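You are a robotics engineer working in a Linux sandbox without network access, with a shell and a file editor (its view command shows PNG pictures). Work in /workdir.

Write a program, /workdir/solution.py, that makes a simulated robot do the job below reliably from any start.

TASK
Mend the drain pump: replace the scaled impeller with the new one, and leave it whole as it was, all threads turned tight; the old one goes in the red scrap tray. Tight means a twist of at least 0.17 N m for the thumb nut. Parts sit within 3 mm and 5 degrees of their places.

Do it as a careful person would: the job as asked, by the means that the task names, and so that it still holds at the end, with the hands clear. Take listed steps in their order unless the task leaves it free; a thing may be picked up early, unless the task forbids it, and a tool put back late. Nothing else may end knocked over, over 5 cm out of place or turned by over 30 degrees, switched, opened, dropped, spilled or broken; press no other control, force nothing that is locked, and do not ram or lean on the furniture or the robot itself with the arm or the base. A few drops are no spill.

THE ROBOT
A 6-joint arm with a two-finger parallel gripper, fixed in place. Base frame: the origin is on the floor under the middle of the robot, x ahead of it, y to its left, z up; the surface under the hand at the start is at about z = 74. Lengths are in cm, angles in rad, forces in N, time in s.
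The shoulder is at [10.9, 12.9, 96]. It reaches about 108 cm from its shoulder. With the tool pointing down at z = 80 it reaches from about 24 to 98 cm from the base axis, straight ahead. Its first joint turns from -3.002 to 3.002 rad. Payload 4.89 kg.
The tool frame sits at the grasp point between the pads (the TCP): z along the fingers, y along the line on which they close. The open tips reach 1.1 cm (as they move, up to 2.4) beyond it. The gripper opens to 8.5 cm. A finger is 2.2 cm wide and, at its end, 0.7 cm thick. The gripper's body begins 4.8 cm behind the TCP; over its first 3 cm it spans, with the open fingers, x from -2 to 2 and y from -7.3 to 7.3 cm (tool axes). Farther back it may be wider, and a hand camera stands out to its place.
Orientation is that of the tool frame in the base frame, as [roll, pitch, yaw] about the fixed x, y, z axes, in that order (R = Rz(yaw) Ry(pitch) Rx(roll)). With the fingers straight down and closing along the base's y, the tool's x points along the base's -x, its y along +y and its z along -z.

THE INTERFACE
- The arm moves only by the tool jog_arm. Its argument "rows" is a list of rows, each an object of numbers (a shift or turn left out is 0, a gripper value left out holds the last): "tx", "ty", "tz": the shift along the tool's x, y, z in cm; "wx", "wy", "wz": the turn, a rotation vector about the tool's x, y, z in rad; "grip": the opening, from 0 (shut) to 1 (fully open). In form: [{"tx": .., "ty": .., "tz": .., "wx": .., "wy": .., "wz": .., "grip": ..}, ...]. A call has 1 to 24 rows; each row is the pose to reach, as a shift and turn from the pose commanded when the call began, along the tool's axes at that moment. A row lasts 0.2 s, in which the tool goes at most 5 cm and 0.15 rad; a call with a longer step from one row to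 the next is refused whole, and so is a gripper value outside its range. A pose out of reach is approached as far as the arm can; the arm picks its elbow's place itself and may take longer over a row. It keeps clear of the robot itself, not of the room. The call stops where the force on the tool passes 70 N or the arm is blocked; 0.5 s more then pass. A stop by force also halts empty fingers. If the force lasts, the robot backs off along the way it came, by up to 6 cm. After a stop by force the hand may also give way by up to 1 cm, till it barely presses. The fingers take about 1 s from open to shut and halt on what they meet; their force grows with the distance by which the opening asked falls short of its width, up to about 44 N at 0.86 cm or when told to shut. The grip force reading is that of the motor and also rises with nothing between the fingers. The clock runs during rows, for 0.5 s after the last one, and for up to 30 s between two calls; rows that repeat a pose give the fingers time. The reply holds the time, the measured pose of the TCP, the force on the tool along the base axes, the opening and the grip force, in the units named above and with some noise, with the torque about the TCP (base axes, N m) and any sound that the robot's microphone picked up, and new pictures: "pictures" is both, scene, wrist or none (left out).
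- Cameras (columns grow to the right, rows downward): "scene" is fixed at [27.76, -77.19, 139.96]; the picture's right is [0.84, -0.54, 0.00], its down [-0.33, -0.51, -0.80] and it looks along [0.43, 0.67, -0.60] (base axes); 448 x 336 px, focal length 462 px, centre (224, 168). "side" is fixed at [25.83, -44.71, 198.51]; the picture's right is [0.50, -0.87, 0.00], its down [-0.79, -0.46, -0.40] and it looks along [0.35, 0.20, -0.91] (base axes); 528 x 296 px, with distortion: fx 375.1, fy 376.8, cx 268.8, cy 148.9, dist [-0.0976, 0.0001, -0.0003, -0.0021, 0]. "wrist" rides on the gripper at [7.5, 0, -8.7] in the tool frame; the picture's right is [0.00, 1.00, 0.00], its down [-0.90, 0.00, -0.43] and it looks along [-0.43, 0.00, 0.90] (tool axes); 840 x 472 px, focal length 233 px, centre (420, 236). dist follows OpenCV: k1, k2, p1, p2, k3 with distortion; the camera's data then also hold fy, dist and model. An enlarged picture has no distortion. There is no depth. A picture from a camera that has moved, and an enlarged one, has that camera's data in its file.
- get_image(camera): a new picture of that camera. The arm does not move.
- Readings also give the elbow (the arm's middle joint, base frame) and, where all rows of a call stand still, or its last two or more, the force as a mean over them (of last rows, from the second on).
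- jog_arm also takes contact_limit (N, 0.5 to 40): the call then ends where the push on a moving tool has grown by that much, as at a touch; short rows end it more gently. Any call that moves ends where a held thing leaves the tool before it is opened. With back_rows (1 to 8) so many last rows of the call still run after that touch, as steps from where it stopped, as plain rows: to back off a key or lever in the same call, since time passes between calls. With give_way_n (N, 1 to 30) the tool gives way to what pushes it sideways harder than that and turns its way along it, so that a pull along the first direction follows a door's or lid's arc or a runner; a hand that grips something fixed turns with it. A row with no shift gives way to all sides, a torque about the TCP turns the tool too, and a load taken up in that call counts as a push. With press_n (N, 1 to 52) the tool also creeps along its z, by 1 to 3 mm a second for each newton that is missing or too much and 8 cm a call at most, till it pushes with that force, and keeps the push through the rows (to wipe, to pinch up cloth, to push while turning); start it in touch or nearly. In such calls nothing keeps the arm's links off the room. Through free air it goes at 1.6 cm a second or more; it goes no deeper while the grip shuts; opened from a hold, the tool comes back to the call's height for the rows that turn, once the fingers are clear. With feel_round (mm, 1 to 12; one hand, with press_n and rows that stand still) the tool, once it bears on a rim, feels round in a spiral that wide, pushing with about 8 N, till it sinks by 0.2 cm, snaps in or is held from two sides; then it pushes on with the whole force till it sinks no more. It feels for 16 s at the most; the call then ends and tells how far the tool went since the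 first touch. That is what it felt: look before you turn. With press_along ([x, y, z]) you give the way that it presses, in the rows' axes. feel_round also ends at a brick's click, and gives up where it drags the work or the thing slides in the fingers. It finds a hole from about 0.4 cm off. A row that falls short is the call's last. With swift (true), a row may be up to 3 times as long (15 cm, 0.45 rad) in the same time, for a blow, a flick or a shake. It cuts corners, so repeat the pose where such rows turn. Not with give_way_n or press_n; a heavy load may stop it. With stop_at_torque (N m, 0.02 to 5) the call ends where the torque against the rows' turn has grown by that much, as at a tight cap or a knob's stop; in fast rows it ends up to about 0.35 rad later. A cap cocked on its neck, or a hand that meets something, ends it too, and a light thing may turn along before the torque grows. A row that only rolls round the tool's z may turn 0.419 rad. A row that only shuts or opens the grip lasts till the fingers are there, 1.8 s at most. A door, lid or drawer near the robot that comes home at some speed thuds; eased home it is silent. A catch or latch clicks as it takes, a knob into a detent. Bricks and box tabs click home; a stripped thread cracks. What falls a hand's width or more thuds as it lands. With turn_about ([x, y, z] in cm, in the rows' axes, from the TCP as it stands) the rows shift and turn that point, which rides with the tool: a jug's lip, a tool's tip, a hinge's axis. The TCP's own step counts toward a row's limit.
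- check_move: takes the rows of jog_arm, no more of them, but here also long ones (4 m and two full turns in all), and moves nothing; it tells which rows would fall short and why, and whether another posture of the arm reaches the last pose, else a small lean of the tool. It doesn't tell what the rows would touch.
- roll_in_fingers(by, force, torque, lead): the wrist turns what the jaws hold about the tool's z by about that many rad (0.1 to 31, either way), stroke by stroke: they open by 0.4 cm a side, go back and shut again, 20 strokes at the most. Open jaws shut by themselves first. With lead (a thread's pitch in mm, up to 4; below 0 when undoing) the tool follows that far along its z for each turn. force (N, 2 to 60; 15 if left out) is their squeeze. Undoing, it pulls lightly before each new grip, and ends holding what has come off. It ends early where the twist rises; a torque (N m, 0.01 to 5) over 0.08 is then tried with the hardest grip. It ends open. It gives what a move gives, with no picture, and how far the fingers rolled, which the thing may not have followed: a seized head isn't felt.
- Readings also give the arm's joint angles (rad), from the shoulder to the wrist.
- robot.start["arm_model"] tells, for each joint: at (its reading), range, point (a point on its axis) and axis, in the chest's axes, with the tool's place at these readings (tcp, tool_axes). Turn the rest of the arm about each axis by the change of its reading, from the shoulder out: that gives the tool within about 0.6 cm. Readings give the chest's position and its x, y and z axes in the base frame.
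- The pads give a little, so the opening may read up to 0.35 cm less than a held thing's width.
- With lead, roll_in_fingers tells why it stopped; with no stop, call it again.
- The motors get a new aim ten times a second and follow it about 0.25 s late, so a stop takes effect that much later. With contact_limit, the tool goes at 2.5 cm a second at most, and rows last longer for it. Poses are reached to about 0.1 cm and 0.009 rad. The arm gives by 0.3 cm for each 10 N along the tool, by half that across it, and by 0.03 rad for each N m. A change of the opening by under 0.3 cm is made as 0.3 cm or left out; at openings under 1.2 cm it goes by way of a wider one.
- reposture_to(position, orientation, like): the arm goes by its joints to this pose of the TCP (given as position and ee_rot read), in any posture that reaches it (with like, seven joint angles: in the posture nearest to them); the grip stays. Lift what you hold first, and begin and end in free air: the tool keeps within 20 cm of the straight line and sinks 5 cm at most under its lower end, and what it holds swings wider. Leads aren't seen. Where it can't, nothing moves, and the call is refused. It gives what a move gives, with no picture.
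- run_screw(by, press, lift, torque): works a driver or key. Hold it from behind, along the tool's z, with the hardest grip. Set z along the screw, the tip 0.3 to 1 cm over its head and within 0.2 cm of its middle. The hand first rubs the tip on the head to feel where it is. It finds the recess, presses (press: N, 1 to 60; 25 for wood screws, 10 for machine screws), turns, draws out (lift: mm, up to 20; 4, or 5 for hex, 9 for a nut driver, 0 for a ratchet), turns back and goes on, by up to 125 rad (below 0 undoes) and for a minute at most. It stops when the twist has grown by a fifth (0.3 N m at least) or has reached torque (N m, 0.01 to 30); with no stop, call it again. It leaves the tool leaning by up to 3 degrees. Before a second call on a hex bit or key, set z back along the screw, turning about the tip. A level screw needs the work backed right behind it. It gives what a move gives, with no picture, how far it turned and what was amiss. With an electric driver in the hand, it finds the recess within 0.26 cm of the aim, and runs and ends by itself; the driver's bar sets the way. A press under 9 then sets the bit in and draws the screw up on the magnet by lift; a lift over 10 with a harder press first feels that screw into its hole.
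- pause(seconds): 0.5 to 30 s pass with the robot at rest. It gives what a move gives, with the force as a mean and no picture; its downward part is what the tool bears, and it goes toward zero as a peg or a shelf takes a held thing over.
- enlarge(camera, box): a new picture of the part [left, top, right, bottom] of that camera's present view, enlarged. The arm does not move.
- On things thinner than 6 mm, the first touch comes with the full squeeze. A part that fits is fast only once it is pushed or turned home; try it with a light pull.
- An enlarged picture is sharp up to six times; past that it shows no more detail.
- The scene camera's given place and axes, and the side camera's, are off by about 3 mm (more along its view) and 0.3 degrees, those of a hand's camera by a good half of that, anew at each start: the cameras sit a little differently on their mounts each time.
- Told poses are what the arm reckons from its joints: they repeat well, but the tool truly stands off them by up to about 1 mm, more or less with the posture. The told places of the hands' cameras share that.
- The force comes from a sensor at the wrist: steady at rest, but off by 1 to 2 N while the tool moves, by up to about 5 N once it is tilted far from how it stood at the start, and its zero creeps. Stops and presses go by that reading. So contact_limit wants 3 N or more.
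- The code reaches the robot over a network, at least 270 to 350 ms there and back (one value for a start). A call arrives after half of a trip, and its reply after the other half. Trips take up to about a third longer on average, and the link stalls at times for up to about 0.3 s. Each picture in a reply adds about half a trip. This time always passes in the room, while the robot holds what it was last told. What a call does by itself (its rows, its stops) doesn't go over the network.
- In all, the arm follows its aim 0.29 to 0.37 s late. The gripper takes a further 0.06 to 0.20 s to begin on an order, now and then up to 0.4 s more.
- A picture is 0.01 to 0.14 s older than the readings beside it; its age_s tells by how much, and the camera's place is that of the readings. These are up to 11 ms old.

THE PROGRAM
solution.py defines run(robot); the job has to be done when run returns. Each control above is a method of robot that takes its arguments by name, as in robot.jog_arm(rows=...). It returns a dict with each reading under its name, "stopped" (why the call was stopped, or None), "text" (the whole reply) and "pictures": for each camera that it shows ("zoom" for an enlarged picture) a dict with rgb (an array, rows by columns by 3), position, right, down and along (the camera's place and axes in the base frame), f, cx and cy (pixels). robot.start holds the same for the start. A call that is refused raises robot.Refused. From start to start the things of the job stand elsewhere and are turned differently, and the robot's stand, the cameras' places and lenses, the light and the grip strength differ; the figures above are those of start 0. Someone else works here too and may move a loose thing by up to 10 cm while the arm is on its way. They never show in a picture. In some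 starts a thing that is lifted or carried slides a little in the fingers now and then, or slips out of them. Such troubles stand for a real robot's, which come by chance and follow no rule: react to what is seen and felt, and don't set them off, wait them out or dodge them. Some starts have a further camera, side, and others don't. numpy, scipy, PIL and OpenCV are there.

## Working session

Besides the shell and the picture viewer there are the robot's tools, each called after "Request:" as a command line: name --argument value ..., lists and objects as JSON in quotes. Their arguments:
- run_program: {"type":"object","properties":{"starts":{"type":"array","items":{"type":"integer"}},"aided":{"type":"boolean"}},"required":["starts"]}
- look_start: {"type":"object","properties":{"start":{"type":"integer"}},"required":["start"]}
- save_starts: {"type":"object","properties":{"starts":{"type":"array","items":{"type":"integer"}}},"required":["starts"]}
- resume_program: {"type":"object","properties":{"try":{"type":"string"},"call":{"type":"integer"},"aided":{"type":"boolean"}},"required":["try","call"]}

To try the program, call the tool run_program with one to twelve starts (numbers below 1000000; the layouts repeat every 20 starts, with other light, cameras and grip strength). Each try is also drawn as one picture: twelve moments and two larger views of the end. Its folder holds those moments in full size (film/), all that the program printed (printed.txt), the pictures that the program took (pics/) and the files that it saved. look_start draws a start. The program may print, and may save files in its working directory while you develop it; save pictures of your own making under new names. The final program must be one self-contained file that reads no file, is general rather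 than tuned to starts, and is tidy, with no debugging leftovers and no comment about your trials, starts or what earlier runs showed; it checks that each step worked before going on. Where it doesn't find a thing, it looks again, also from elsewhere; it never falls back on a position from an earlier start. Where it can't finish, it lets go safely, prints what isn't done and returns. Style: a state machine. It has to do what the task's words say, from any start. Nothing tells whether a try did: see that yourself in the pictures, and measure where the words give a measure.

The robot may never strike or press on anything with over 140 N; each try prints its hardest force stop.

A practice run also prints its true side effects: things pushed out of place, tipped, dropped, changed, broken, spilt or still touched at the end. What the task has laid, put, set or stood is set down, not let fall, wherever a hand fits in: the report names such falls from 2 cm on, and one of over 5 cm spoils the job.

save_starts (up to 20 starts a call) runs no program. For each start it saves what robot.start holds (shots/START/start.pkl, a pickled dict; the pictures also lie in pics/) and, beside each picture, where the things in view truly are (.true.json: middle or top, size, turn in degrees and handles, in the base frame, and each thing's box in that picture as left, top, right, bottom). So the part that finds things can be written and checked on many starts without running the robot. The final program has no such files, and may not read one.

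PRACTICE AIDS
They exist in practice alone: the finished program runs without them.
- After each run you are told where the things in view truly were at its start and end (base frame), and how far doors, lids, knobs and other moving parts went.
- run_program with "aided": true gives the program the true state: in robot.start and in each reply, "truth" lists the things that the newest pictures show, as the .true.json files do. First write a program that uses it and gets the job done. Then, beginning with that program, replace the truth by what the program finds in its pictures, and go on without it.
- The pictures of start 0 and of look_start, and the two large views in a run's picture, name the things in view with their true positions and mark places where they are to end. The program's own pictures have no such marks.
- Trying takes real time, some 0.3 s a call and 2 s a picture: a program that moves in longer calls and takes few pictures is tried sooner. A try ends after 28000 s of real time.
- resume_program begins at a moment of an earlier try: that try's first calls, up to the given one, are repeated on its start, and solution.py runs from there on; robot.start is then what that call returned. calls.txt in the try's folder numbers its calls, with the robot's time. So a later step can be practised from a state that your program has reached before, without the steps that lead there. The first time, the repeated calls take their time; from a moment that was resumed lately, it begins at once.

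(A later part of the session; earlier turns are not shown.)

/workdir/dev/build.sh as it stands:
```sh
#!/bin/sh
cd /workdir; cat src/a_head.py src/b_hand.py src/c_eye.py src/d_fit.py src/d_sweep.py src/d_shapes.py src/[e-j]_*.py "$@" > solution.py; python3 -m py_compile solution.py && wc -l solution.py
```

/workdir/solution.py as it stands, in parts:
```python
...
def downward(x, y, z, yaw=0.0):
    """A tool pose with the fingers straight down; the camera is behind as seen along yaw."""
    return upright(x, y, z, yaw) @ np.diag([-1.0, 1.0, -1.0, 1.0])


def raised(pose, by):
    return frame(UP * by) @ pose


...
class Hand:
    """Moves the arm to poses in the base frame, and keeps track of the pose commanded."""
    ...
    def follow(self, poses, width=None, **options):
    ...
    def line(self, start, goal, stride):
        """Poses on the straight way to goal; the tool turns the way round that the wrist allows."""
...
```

View /workdir/runs/033_start202/film.png

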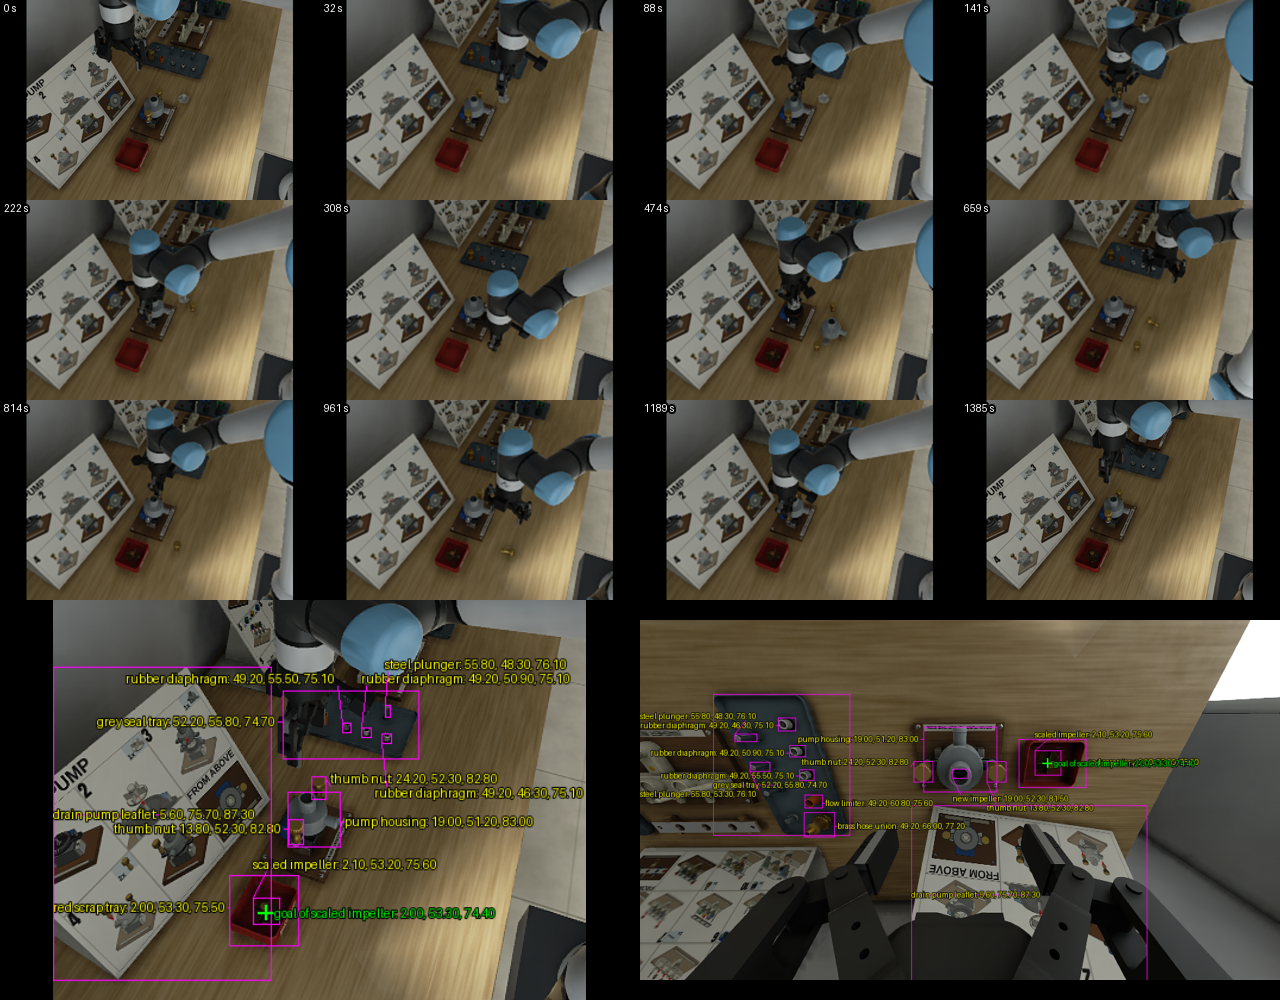

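```bash
cd /workdir && ls runs/033_start202 && for r in runs/033_start2*; do echo "== $r"; grep -c . $r/calls.txt; grep -i "roll_in" $r/calls.txt | cut -c1-330; done
```

```text
calls.txt
film
film.png
pics
printed.txt
solution.py
== runs/033_start200
483
459 888.9 s roll_in_fingers
467 916.1 s roll_in_fingers
== runs/033_start201
501
471 872.8 s roll_in_fingers
485 905.9 s roll_in_fingers
== runs/033_start202
767
737 1324.2 s roll_in_fingers
751 1358.3 s roll_in_fingers
== runs/033_start203
488
464 879.3 s roll_in_fingers
472 904.8 s roll_in_fingers
== runs/033_start204
490
463 873.2 s roll_in_fingers
474 903.1 s roll_in_fingers
== runs/033_start205
475
445 886.7 s roll_in_fingers
459 922.3 s roll_in_fingers
== runs/033_start206
480
451 899.4 s roll_in_fingers
464 933.1 s roll_in_fingers
== runs/033_start207
482
454 883.6 s roll_in_fingers
465 915.6 s roll_in_fingers
== runs/033_start208
495
465 877.0 s roll_in_fingers
479 910.7 s roll_in_fingers
== runs/033_start209
501
471 884.6 s roll_in_fingers
479 913.5 s roll_in_fingers
== runs/033_start210
481
453 882.3 s roll_in_fingers
465 915.3 s roll_in_fingers
== runs/033_start211
505
475 877.4 s roll_in_fingers
489 910.1 s roll_in_fingers
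```

```bash
cd /workdir && ls runs/033_start202/film; cat runs/033_start202/printed.txt; ls runs/033_start202/pics | sed -n '1,400p' | grep png | tr '\n' ' '; cat /tmp/v1.py; sed -n '330,345p' runs/033_start202/calls.txt
```

```text
00_0s.png
01_32s.png
02_88s.png
03_141s.png
04_222s.png
05_308s.png
06_474s.png
07_659s.png
08_814s.png
09_961s.png
10_1189s.png
11_1385s.png
screw on the right thumb nut: the move was stopped: stopped in row 14: the held thing left the tool; the commanded pose is now the measured one
screw on the left thumb nut: the thumb nut is not where it was
The pump is mended.
000_scene.png 000_side.png 000_wrist.png 001_wrist.png 002_scene.png 007_wrist.png 009_zoom.png 013_zoom.png 015_zoom.png 018_zoom.png 020_zoom.png 025_wrist.png 029_wrist.png 032_wrist.png 037_zoom.png 040_zoom.png 044_zoom.png 048_zoom.png 095_zoom.png 106_zoom.png 110_wrist.png 114_wrist.png 117_wrist.png 119_zoom.png 164_zoom.png 174_zoom.png 178_wrist.png 181_wrist.png 185_wrist.png 189_zoom.png 202_zoom.png 211_zoom.png 215_wrist.png 218_wrist.png 221_wrist.png 226_zoom.png 242_wrist.png 246_zoom.png 255_zoom.png 260_wrist.png 263_wrist.png 266_wrist.png 270_zoom.png 286_zoom.png 297_zoom.png 307_zoom.png 311_wrist.png 314_wrist.png 317_wrist.png 319_zoom.png 324_zoom.png 340_zoom.png 352_zoom.png 356_wrist.png 359_wrist.png 362_wrist.png 367_zoom.png 388_wrist.png 391_wrist.png 394_wrist.png 397_zoom.png 400_zoom.png 403_zoom.png 407_zoom.png 410_zoom.png 413_zoom.png 424_zoom.png 441_zoom.png 449_zoom.png 458_wrist.png 461_wrist.png 464_wrist.png 468_zoom.png 484_zoom.png 494_zoom.png 529_zoom.png 533_wrist.png 536_wrist.png 540_wrist.png 544_zoom.png 551_wrist.png 554_wrist.png 557_wrist.png 560_zoom.png 563_zoom.png 566_zoom.png 570_zoom.png 573_zoom.png 576_zoom.png 604_zoom.png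 641_zoom.png 655_wrist.png 658_wrist.png 661_wrist.png 665_zoom.png 668_zoom.png 671_zoom.png 685_zoom.png 701_zoom.png 708_zoom.png 713_wrist.png 716_wrist.png 719_wrist.png 723_zoom.png 735_zoom.png 746_zoom.png 784_zoom.png 817_wrist.png 820_wrist.png 823_wrist.png 825_zoom.png import sys; sys.path.insert(0,'/workdir/dev')
from lib import *
ims=[cv2.cvtColor(cv2.imread('/workdir/runs/'+n+'.png'),cv2.COLOR_BGR2RGB) for n in sys.argv[2:]]
sheet(ims,'/tmp/a.png',int(sys.argv[1]),1400//int(sys.argv[1]))
330 599.1 s jog_arm
331 600.3 s jog_arm
332 602.1 s jog_arm
333 604.1 s jog_arm
334 605.4 s jog_arm
335 608.9 s jog_arm
336 610.5 s jog_arm
337 612.4 s jog_arm
338 614.4 s jog_arm
339 614.8 s check_move
340 616.2 s jog_arm
341 619.2 s jog_arm
342 619.5 s get_image
343 620.1 s check_move
344 623.4 s jog_arm
345 623.7 s get_image
```

```bash
cd /workdir && R=033_start202/pics; python3 /tmp/v1.py 3 $R/174_zoom $R/359_wrist $R/391_wrist $R/461_wrist $R/536_wrist $R/544_zoom $R/554_wrist $R/560_zoom $R/563_zoom
```

```text
(no output)
```

View /tmp/a.png

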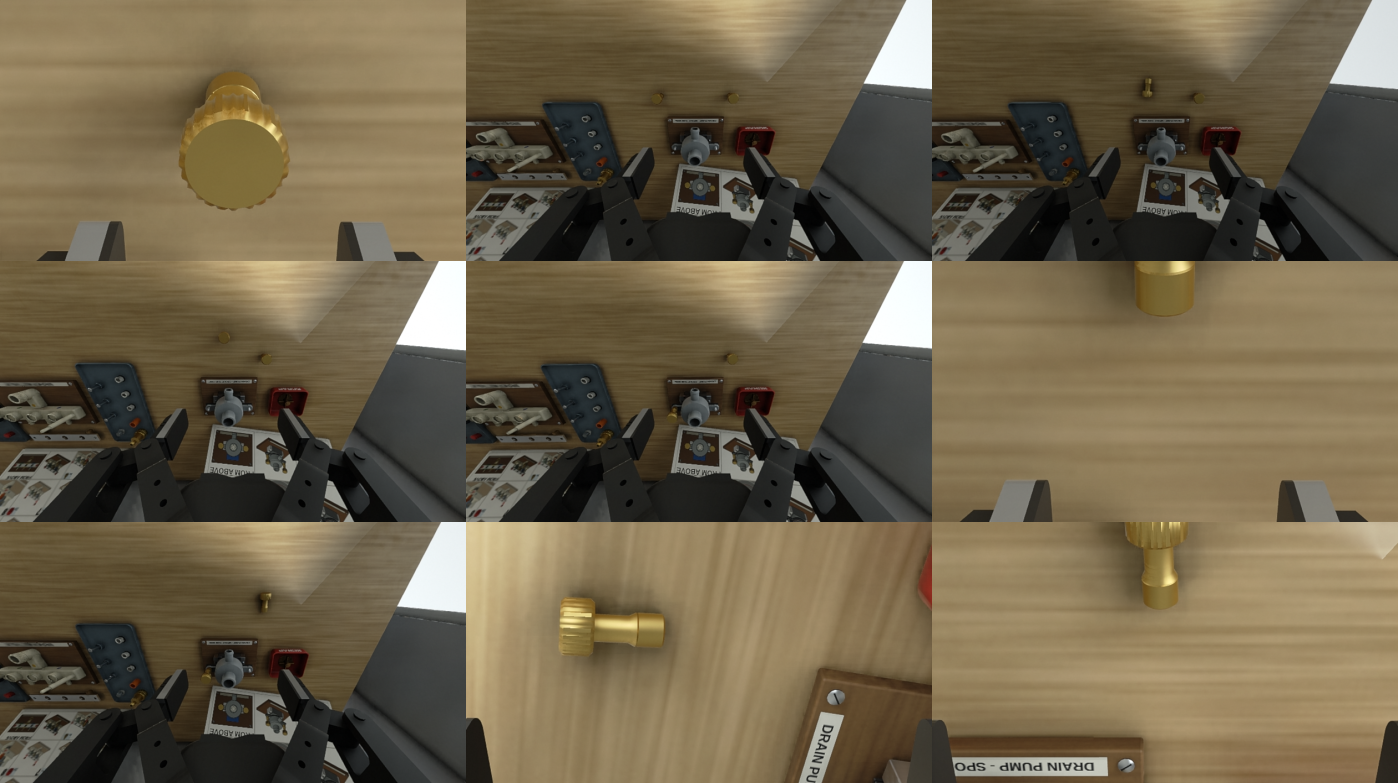

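```bash
cd /workdir && R=033_start202/pics; for n in 529_zoom 533_wrist 536_wrist 540_wrist 544_zoom 551_wrist 554_wrist; do echo $n; cat runs/$R/$n.json | tr -d '\n ' | cut -c1-400; echo; done; awk '$2>840 && $2<925' runs/033_start202/calls.txt; python3 /tmp/v1.py 2 $R/533_wrist $R/536_wrist $R/540_wrist $R/551_wrist; cat dev/resume.py; cat dev/shim.py
```

```text
529_zoom
{"position":[24.41,44.65,99.86],"right":[-1.0,0.0039,-0.0009],"down":[0.0031,0.9019,0.4319],"along":[0.0025,0.4319,-0.9019],"f":1326.6,"cx":417.2,"cy":273.0,"age_s":0.039}

533_wrist
{"position":[4.83,44.86,108.6],"right":[-0.1638,0.9865,0.0028],"down":[0.889,0.1463,0.4338],"along":[0.4275,0.0735,-0.901],"f":233.3,"cx":420.0,"cy":236.0,"age_s":0.046}

536_wrist
{"position":[18.11,33.63,108.68],"right":[-0.9999,0.0114,0.0044],"down":[0.0123,0.9021,0.4314],"along":[0.0009,0.4315,-0.9021],"f":233.3,"cx":420.0,"cy":236.0,"age_s":0.038}

540_wrist
{"position":[31.53,44.79,108.66],"right":[-0.179,-0.9839,0.0006],"down":[-0.8873,0.1617,0.4318],"along":[-0.425,0.0768,-0.902],"f":233.3,"cx":420.0,"cy":236.0,"age_s":0.05}

544_zoom
{"position":[10.09,32.71,93.34],"right":[-1.0,0.0008,-0.0009],"down":[0.0004,0.9039,0.4278],"along":[0.0011,0.4278,-0.9039],"f":1359.3,"cx":420.0,"cy":285.5,"age_s":0.052}

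551_wrist
{"position":[4.91,44.85,108.72],"right":[-0.1683,0.9857,-0.0006],"down":[0.8908,0.1523,0.4281],"along":[0.4221,0.0715,-0.9037],"f":233.3,"cx":420.0,"cy":236.0,"age_s":0.047}

554_wrist
{"position":[18.17,33.64,108.7],"right":[-1.0,-0.0004,-0.0004],"down":[-0.0005,0.9032,0.4292],"along":[0.0002,0.4292,-0.9032],"f":233.3,"cx":420.0,"cy":236.0,"age_s":0.025}

459 840.8 s jog_arm
460 842.5 s jog_arm
461 847.2 s jog_arm
462 851.6 s jog_arm
463 853.2 s jog_arm
464 857.0 s jog_arm
465 861.5 s jog_arm
466 863.4 s jog_arm
467 867.8 s jog_arm
468 872.4 s jog_arm
469 874.1 s jog_arm
470 880.0 s jog_arm
471 884.5 s jog_arm
472 886.1 s jog_arm
473 888.2 s jog_arm
474 889.8 s jog_arm
475 891.7 s jog_arm
476 893.9 s jog_arm
477 894.3 s enlarge
478 894.9 s check_move
479 896.5 s jog_arm
480 899.6 s jog_arm
481 900.0 s get_image
482 900.5 s check_move
483 903.5 s jog_arm
484 903.9 s get_image
485 904.5 s check_move
486 907.7 s jog_arm
487 908.0 s get_image
488 909.5 s check_move
489 909.9 s check_move
490 913.7 s jog_arm
491 914.1 s enlarge
492 915.9 s jog_arm
493 917.6 s jog_arm
494 919.8 s jog_arm
495 920.1 s check_move
496 921.7 s jog_arm
497 924.8 s jog_arm

def run(robot):
    job = Job(_Spy(robot)); _last['job'] = job
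    def setup():
        job.pump = upright(*_S['pump'][:2], SEAT, math.radians(_S['pump'][2])); job.mount = frame(_S['mount'])
        for name, part in dict(housing=job.housing, old=job.old, new=job.new, right=job.nuts[-1], left=job.nuts[1]).items():
            x, y, z, yaw, sure = _S[name]
            part.pose, part.sure = job.pump @ upright(x, y, z - 6, math.radians(yaw)), sure
    job.find_pump = setup
    for name, keep in _S['only'].items():
        f = getattr(job, name)
        setattr(job, name, (lambda f, keep: lambda *a: f(*a) if keep is True or (keep and a == keep) else None)(f, keep))
    job.run()


# ---- development shim
import time as _time
_last = {}
class _Spy:
    def __init__(self, robot):
        self._r = robot; self.start = robot.start; self.Refused = robot.Refused
    def __getattr__(self, name):
        f = getattr(self._r, name)
        def call(**kw):
            r = f(**kw); _last['n'] = _last.get('n', 0) + 1
            if r.get('truth') is not None: _last['truth'] = r['truth']
            if 'clock' in r: _last['clock'] = r['clock']
            skip = ('stops so far', 'joint angles', 'elbow', 'chest', 'position', 'ee_rot', 'contact_force', 'ft_torque', 'opening', 'grip_force', 'clock', 'joints allow', 'mean force', 'truth', 'picture', 'force stops')
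            extra = [l for l in r.get('text', '').split('\n') if l and not l.startswith(skip)]
            if name in ('jog_arm', 'roll_in_fingers'):
                opts = {k: v for k, v in kw.items() if k != 'rows'}
                routine = r['stopped'] and ('as much as was asked' in r['stopped']) and kw.get('contact_limit') == 4
                tag = '!' if (r['stopped'] or extra) and not routine else ' '
                _log(f"{tag} #{_last['n']} {name[:4]} {len(kw.get('rows', []))} {opts or ''} p={r['position']} q6={r['joint angles'][-1]} F={r.get('mean force') or r['contact_force']} Tz={r['ft_torque'][2]} o={r['opening']} {' | '.join(extra)[:260]}")
            if name == 'check_move' and 'short' in r['text']: _log(f"  #{_last['n']} check {r['text'][:150]}")
            return r
        return call
def _log(s):
    with open('log.txt', 'a') as f: f.write(f"{_last.get('clock', 0):6.1f} {s}\n")
def _near(part, pose):
    name = {'housing': 'pump housing'}.get(part.name, part.name)
    c = apply(pose, (-1.2 if part.name == 'housing' else 0, 0, {'housing': 3.03, 'thumb nut': 2.2}.get(part.name, 1.2)))
    T = [t for t in _last.get('truth', []) if t['name'] == name and 'centre' in t]
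    if not T: return f'tilt={math.degrees(tilt_of(pose)):.1f}'
    t = min(T, key=lambda t: np.linalg.norm(np.array(t['centre']) - c))
    dy = wrap(yaw_of(pose) - math.radians(t['yaw'] + 90), part.period) if part.period else 0
    return f"err={np.round(c - t['centre'], 2)} dyaw={math.degrees(dy):.1f} tilt={math.degrees(tilt_of(pose)):.1f}/{t['tilt']}"
def _loc(s, p): return np.round(apply(inverse(s.pump), p) + (0, 0, 6), 1)
_fit = fit
def fit(*a, **k):
    p, q = _fit(*a, **k); _last['q'] = round(float(q), 2); return p, q
_sweep = sweep
def sweep(*a, **k):
    F = _sweep(*a, **k); _last['s'] = [round(float(f[0]), 2) for f in F[:3]]
    if len(a[3]) == 49 and len(a[0]) == 3: _last.setdefault('still', []).append(_last['s'][0])
    return F
_find_pose = find_pose
def find_pose(pictures, part, point, *a):
    t = _time.time(); p, q = _find_pose(pictures, part, point, *a)
    _log(f"= find_pose #{_last['n']} {part.name} clue={_loc(_last['job'], point)} q={q:.2f} at={_loc(_last['job'], part.middle(p))} {_near(part, p)} {_time.time() - t:.0f}s"); return p, q
def _wrap(name, after=None):
    f = getattr(Job, name)
    def g(self, *a, **k):
        _last['job'] = self
        if after is None: _log(f'> {name} {[getattr(x, "name", x) for x in a if not isinstance(x, np.ndarray)]} #{_last.get("n")}')
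        try: r = f(self, *a, **k)
        except Setback as e:
            if e is not _last.get('e'): _log(f'X {name}: {e} q={_last.get("q")} s={_last.get("s")}')
            _last['e'] = e; raise
        if after: _log(f'= {name} #{_last.get("n")} ' + after(self, r, *a))
        return r
    setattr(Job, name, g)
for _n in ('find_pump', 'remove_nut', 'remove_housing', 'scrap_old', 'fit_new', 'fit_housing', 'fit_nut', 'tighten', 'inspect', 'let_go', 'press_home'): _wrap(_n)
_wrap('measure_pump', lambda s, r, *a: f"{r} q={_last['q']} " + (f"pump={np.round(s.pump[:3, 3], 2)} {math.degrees(yaw_of(s.pump)):.1f} mount={np.round(s.mount[:3, 3], 2)} {_near(s.housing, s.pump)}" if r else ''))
_wrap('height_on', lambda s, r, p, *a: f"{p.name} h={r if r is None else round(r, 2)} q={_last['q']} {_near(p, p.pose) if p.pose is not None else ''}")
_wrap('recognise', lambda s, r, p, *a: f"{p.name} q={_last['q']} at={_loc(s, p.middle(p.pose))} {_near(p, p.pose)}")
_wrap('look_in_hand', lambda s, r: f"{s.held.name} q={_last['q']} slid={np.round((s.grip.tool @ s.grasp)[:3, 3], 2)} {np.round(np.degrees(angle_of(s.grip.tool @ s.grasp)), 1)} {_near(s.held, s.hand.pose @ s.grasp)}")
_wrap('take_stock', lambda s, r: f"still={_last.pop('still', '')} tray={_loc(s, s.tray[:3, 3])} " + str([np.round(s.tray[:3, 3] - t['top'], 1).tolist() for t in _last.get('truth', []) if t['name'] == 'scrap tray']))
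_wrap('best_grip', lambda s, r, p, pose: f"{p.name} rank={r[0].rank:.1f} w={r[0].width} open={r[1]:.1f} clear={r[2]} lean={math.degrees(lean_of(pose @ r[0].tool)):.0f} slope={(pose @ r[0].tool)[2, 1]:.2f} land={r[0].landing is not None and round(math.degrees(tilt_of(r[0].landing)))}")
_wrap('righting_pose', lambda s, r: f"at={_loc(s, s.held.middle(r))} tilt={math.degrees(tilt_of(r)):.0f} lean={math.degrees(lean_of(r @ s.grip.tool)):.0f}")
_wrap('lower', lambda s, r, d: f"{None if r is None else _loc(s, r[:3, 3])} {None if r is None else round(apply(r, s.held.skin)[:, 2].min() - BENCH, 2)}")
def run(robot):
    t = _time.time(); Job(_Spy(robot)).run(); print('real', round(_time.time() - t))
```

View /tmp/a.png

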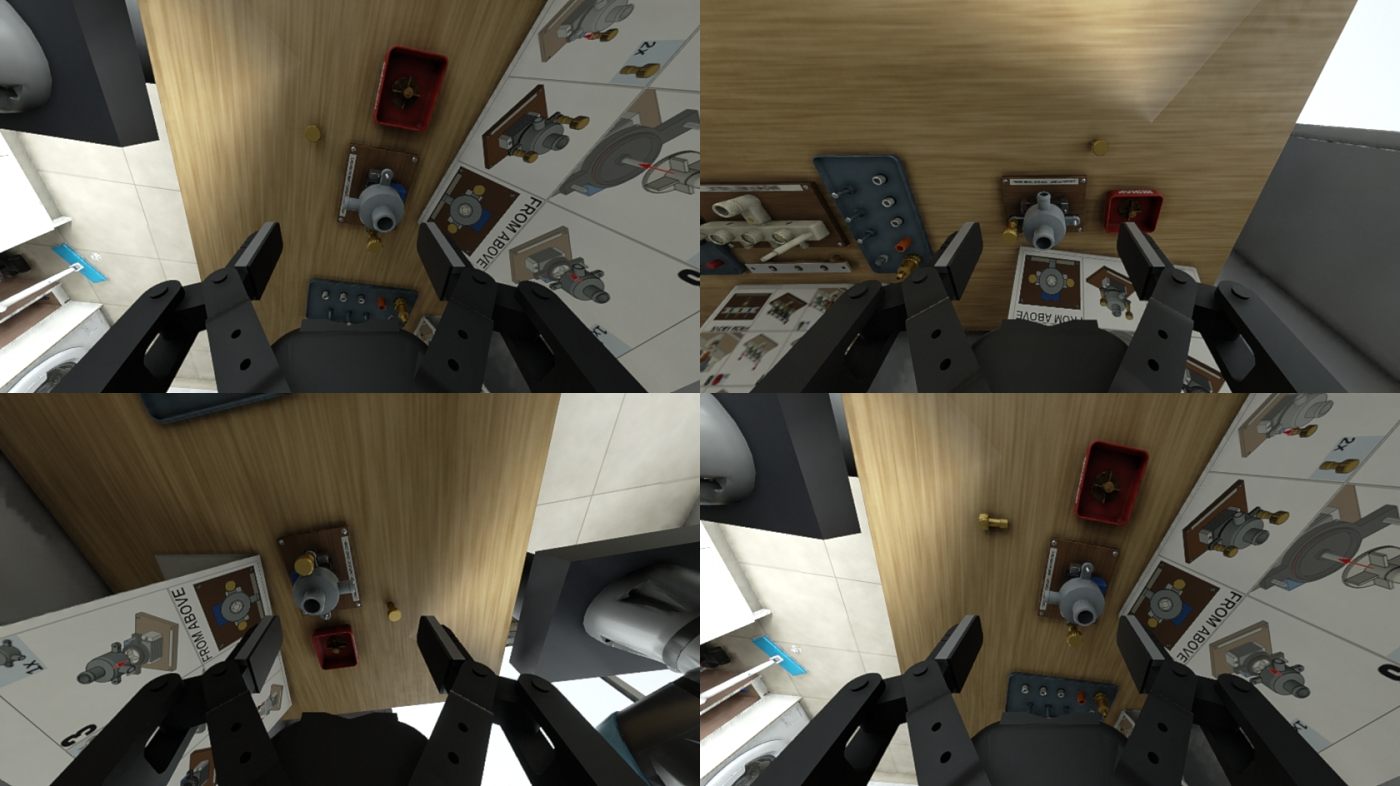

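```bash
cd /workdir && cp solution.py dev/final_candidate.py && cat > dev/probe.py <<'EOF'


def run(robot):
    hand = Hand(robot)
    goal = downward(10.09, 40.2, 84.65, math.pi / 2)
    end = raised(goal, 90 - goal[2, 3])
    for pose in hand.line(hand.aim, end, 2.0) + hand.line(end, goal, 1.0):
        hand.follow([pose], 3.9, pictures='wrist')
        nuts = [(t['centre'], t.get('tilt')) for t in hand.reply.get('truth', []) if t['name'] == 'thumb nut' and t['centre'][2] < 80]
        print(hand.reply['clock'], hand.reply['position'], hand.reply['contact_force'], hand.reply['stopped'], nuts)
EOF
dev/build.sh dev/probe.py
```

```text
1467 solution.py
```

Request:
resume_program --try "033_start202" --call 489 --aided true

```text
start 202: the program ran to its end; ended at 933 s after 16 calls; force stops 0; side effects: none; picture: runs/034_start202/film.png
truly, at the start (base frame, cm): new impeller middle [32.5, 45.1, 75.2], turned -154.0 degrees; pump housing middle [19.0, 51.1, 83.0], turned 0.0 degrees; thumb nut middle [13.8, 52.3, 82.8], turned 0.0 degrees; thumb nut middle [24.2, 52.3, 82.8], turned 0.0 degrees; scaled impeller middle [19.0, 52.3, 81.5], turned 0.0 degrees; scrap tray top [2.0, 53.3, 74.4], turned 0.0 degrees; drain pump leaflet middle [5.6, 75.7, 87.3], turned -10.0 degrees; red scrap tray middle [2.0, 53.3, 75.5], turned 0.0 degrees
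truly, at the end (base frame, cm): new impeller middle [19.0, 52.3, 81.5], turned 179.0 degrees; pump housing middle [19.0, 51.2, 83.1], turned 0.0 degrees; thumb nut middle [10.1, 36.4, 75.1], turned 50.0 degrees; thumb nut middle [24.2, 52.3, 82.8], turned 178.0 degrees; scaled impeller middle [2.1, 53.2, 75.6], turned 0.0 degrees; scrap tray top [2.0, 53.3, 74.4], turned 0.0 degrees; red scrap tray middle [2.0, 53.3, 75.5], turned 0.0 degrees; drain pump leaflet middle [5.6, 75.7, 87.3], turned -10.0 degrees; rubber diaphragm middle [49.2, 46.3, 75.1], turned 180.0 degrees; rubber diaphragm middle [49.2, 50.9, 75.1], turned 180.0 degrees; rubber diaphragm middle [49.2, 55.5, 75.1], turned 180.0 degrees
911.7 [22.65, 45.59, 98.99] [0.6, 1.5, 0.5] None [([10.0, 40.3, 76.2], 0)]
913.1 [21.25, 44.91, 98.02] [0.1, 1.0, 0.6] None [([10.0, 40.3, 76.2], 0)]
914.5 [19.83, 44.41, 97.02] [0.6, 0.0, 0.5] None [([10.0, 40.3, 76.2], 0)]
915.9 [18.47, 43.74, 95.94] [-0.1, 0.4, 0.7] None [([10.0, 40.3, 76.2], 0)]
917.3 [17.1, 43.2, 94.98] [0.0, 0.6, 0.8] None [([10.0, 40.3, 76.2], 0)]
918.7 [15.62, 42.56, 93.99] [0.3, 1.1, 0.5] None [([10.0, 40.3, 76.2], 0)]
920.1 [14.26, 41.93, 93.0] [-0.1, 1.2, 0.4] None [([10.0, 40.3, 76.2], 0)]
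921.5 [12.87, 41.33, 92.01] [-0.1, 1.0, 1.0] None [([10.0, 40.3, 76.2], 0)]
922.9 [11.46, 40.81, 91.01] [0.2, 0.5, 0.4] None [([10.0, 40.3, 76.2], 0)]
924.3 [10.1, 40.17, 89.98] [0.8, 1.3, 0.6] None [([10.0, 40.3, 76.2], 0)]
925.6 [10.08, 40.15, 89.07] [1.0, 1.1, 0.7] None [([10.0, 40.3, 76.2], 0)]
927.0 [10.1, 40.17, 88.19] [0.1, 0.4, 0.7] None [([10.0, 40.3, 76.2], 0)]
928.4 [10.11, 40.17, 87.29] [0.7, 1.0, 0.6] None [([10.0, 40.3, 76.2], 0)]
929.8 [10.08, 40.16, 86.42] [0.3, 0.7, 0.6] None [([10.0, 40.3, 76.2], 0)]
931.2 [10.09, 40.19, 85.48] [0.3, 1.0, 1.0] None [([10.0, 40.3, 76.2], 0)]
932.6 [10.08, 40.15, 84.64] [-0.2, 0.7, 0.9] None [([9.9, 37.2, 76.5], 112)]
```

```bash
cd /workdir && dev/build.sh && md5sum solution.py dev/final_candidate.py runs/033_start200/solution.py
```

```text
1457 solution.py
a40ed13b4736ed828bf0455343458c81  solution.py
a40ed13b4736ed828bf0455343458c81  dev/final_candidate.py
a40ed13b4736ed828bf0455343458c81  runs/033_start200/solution.py
```

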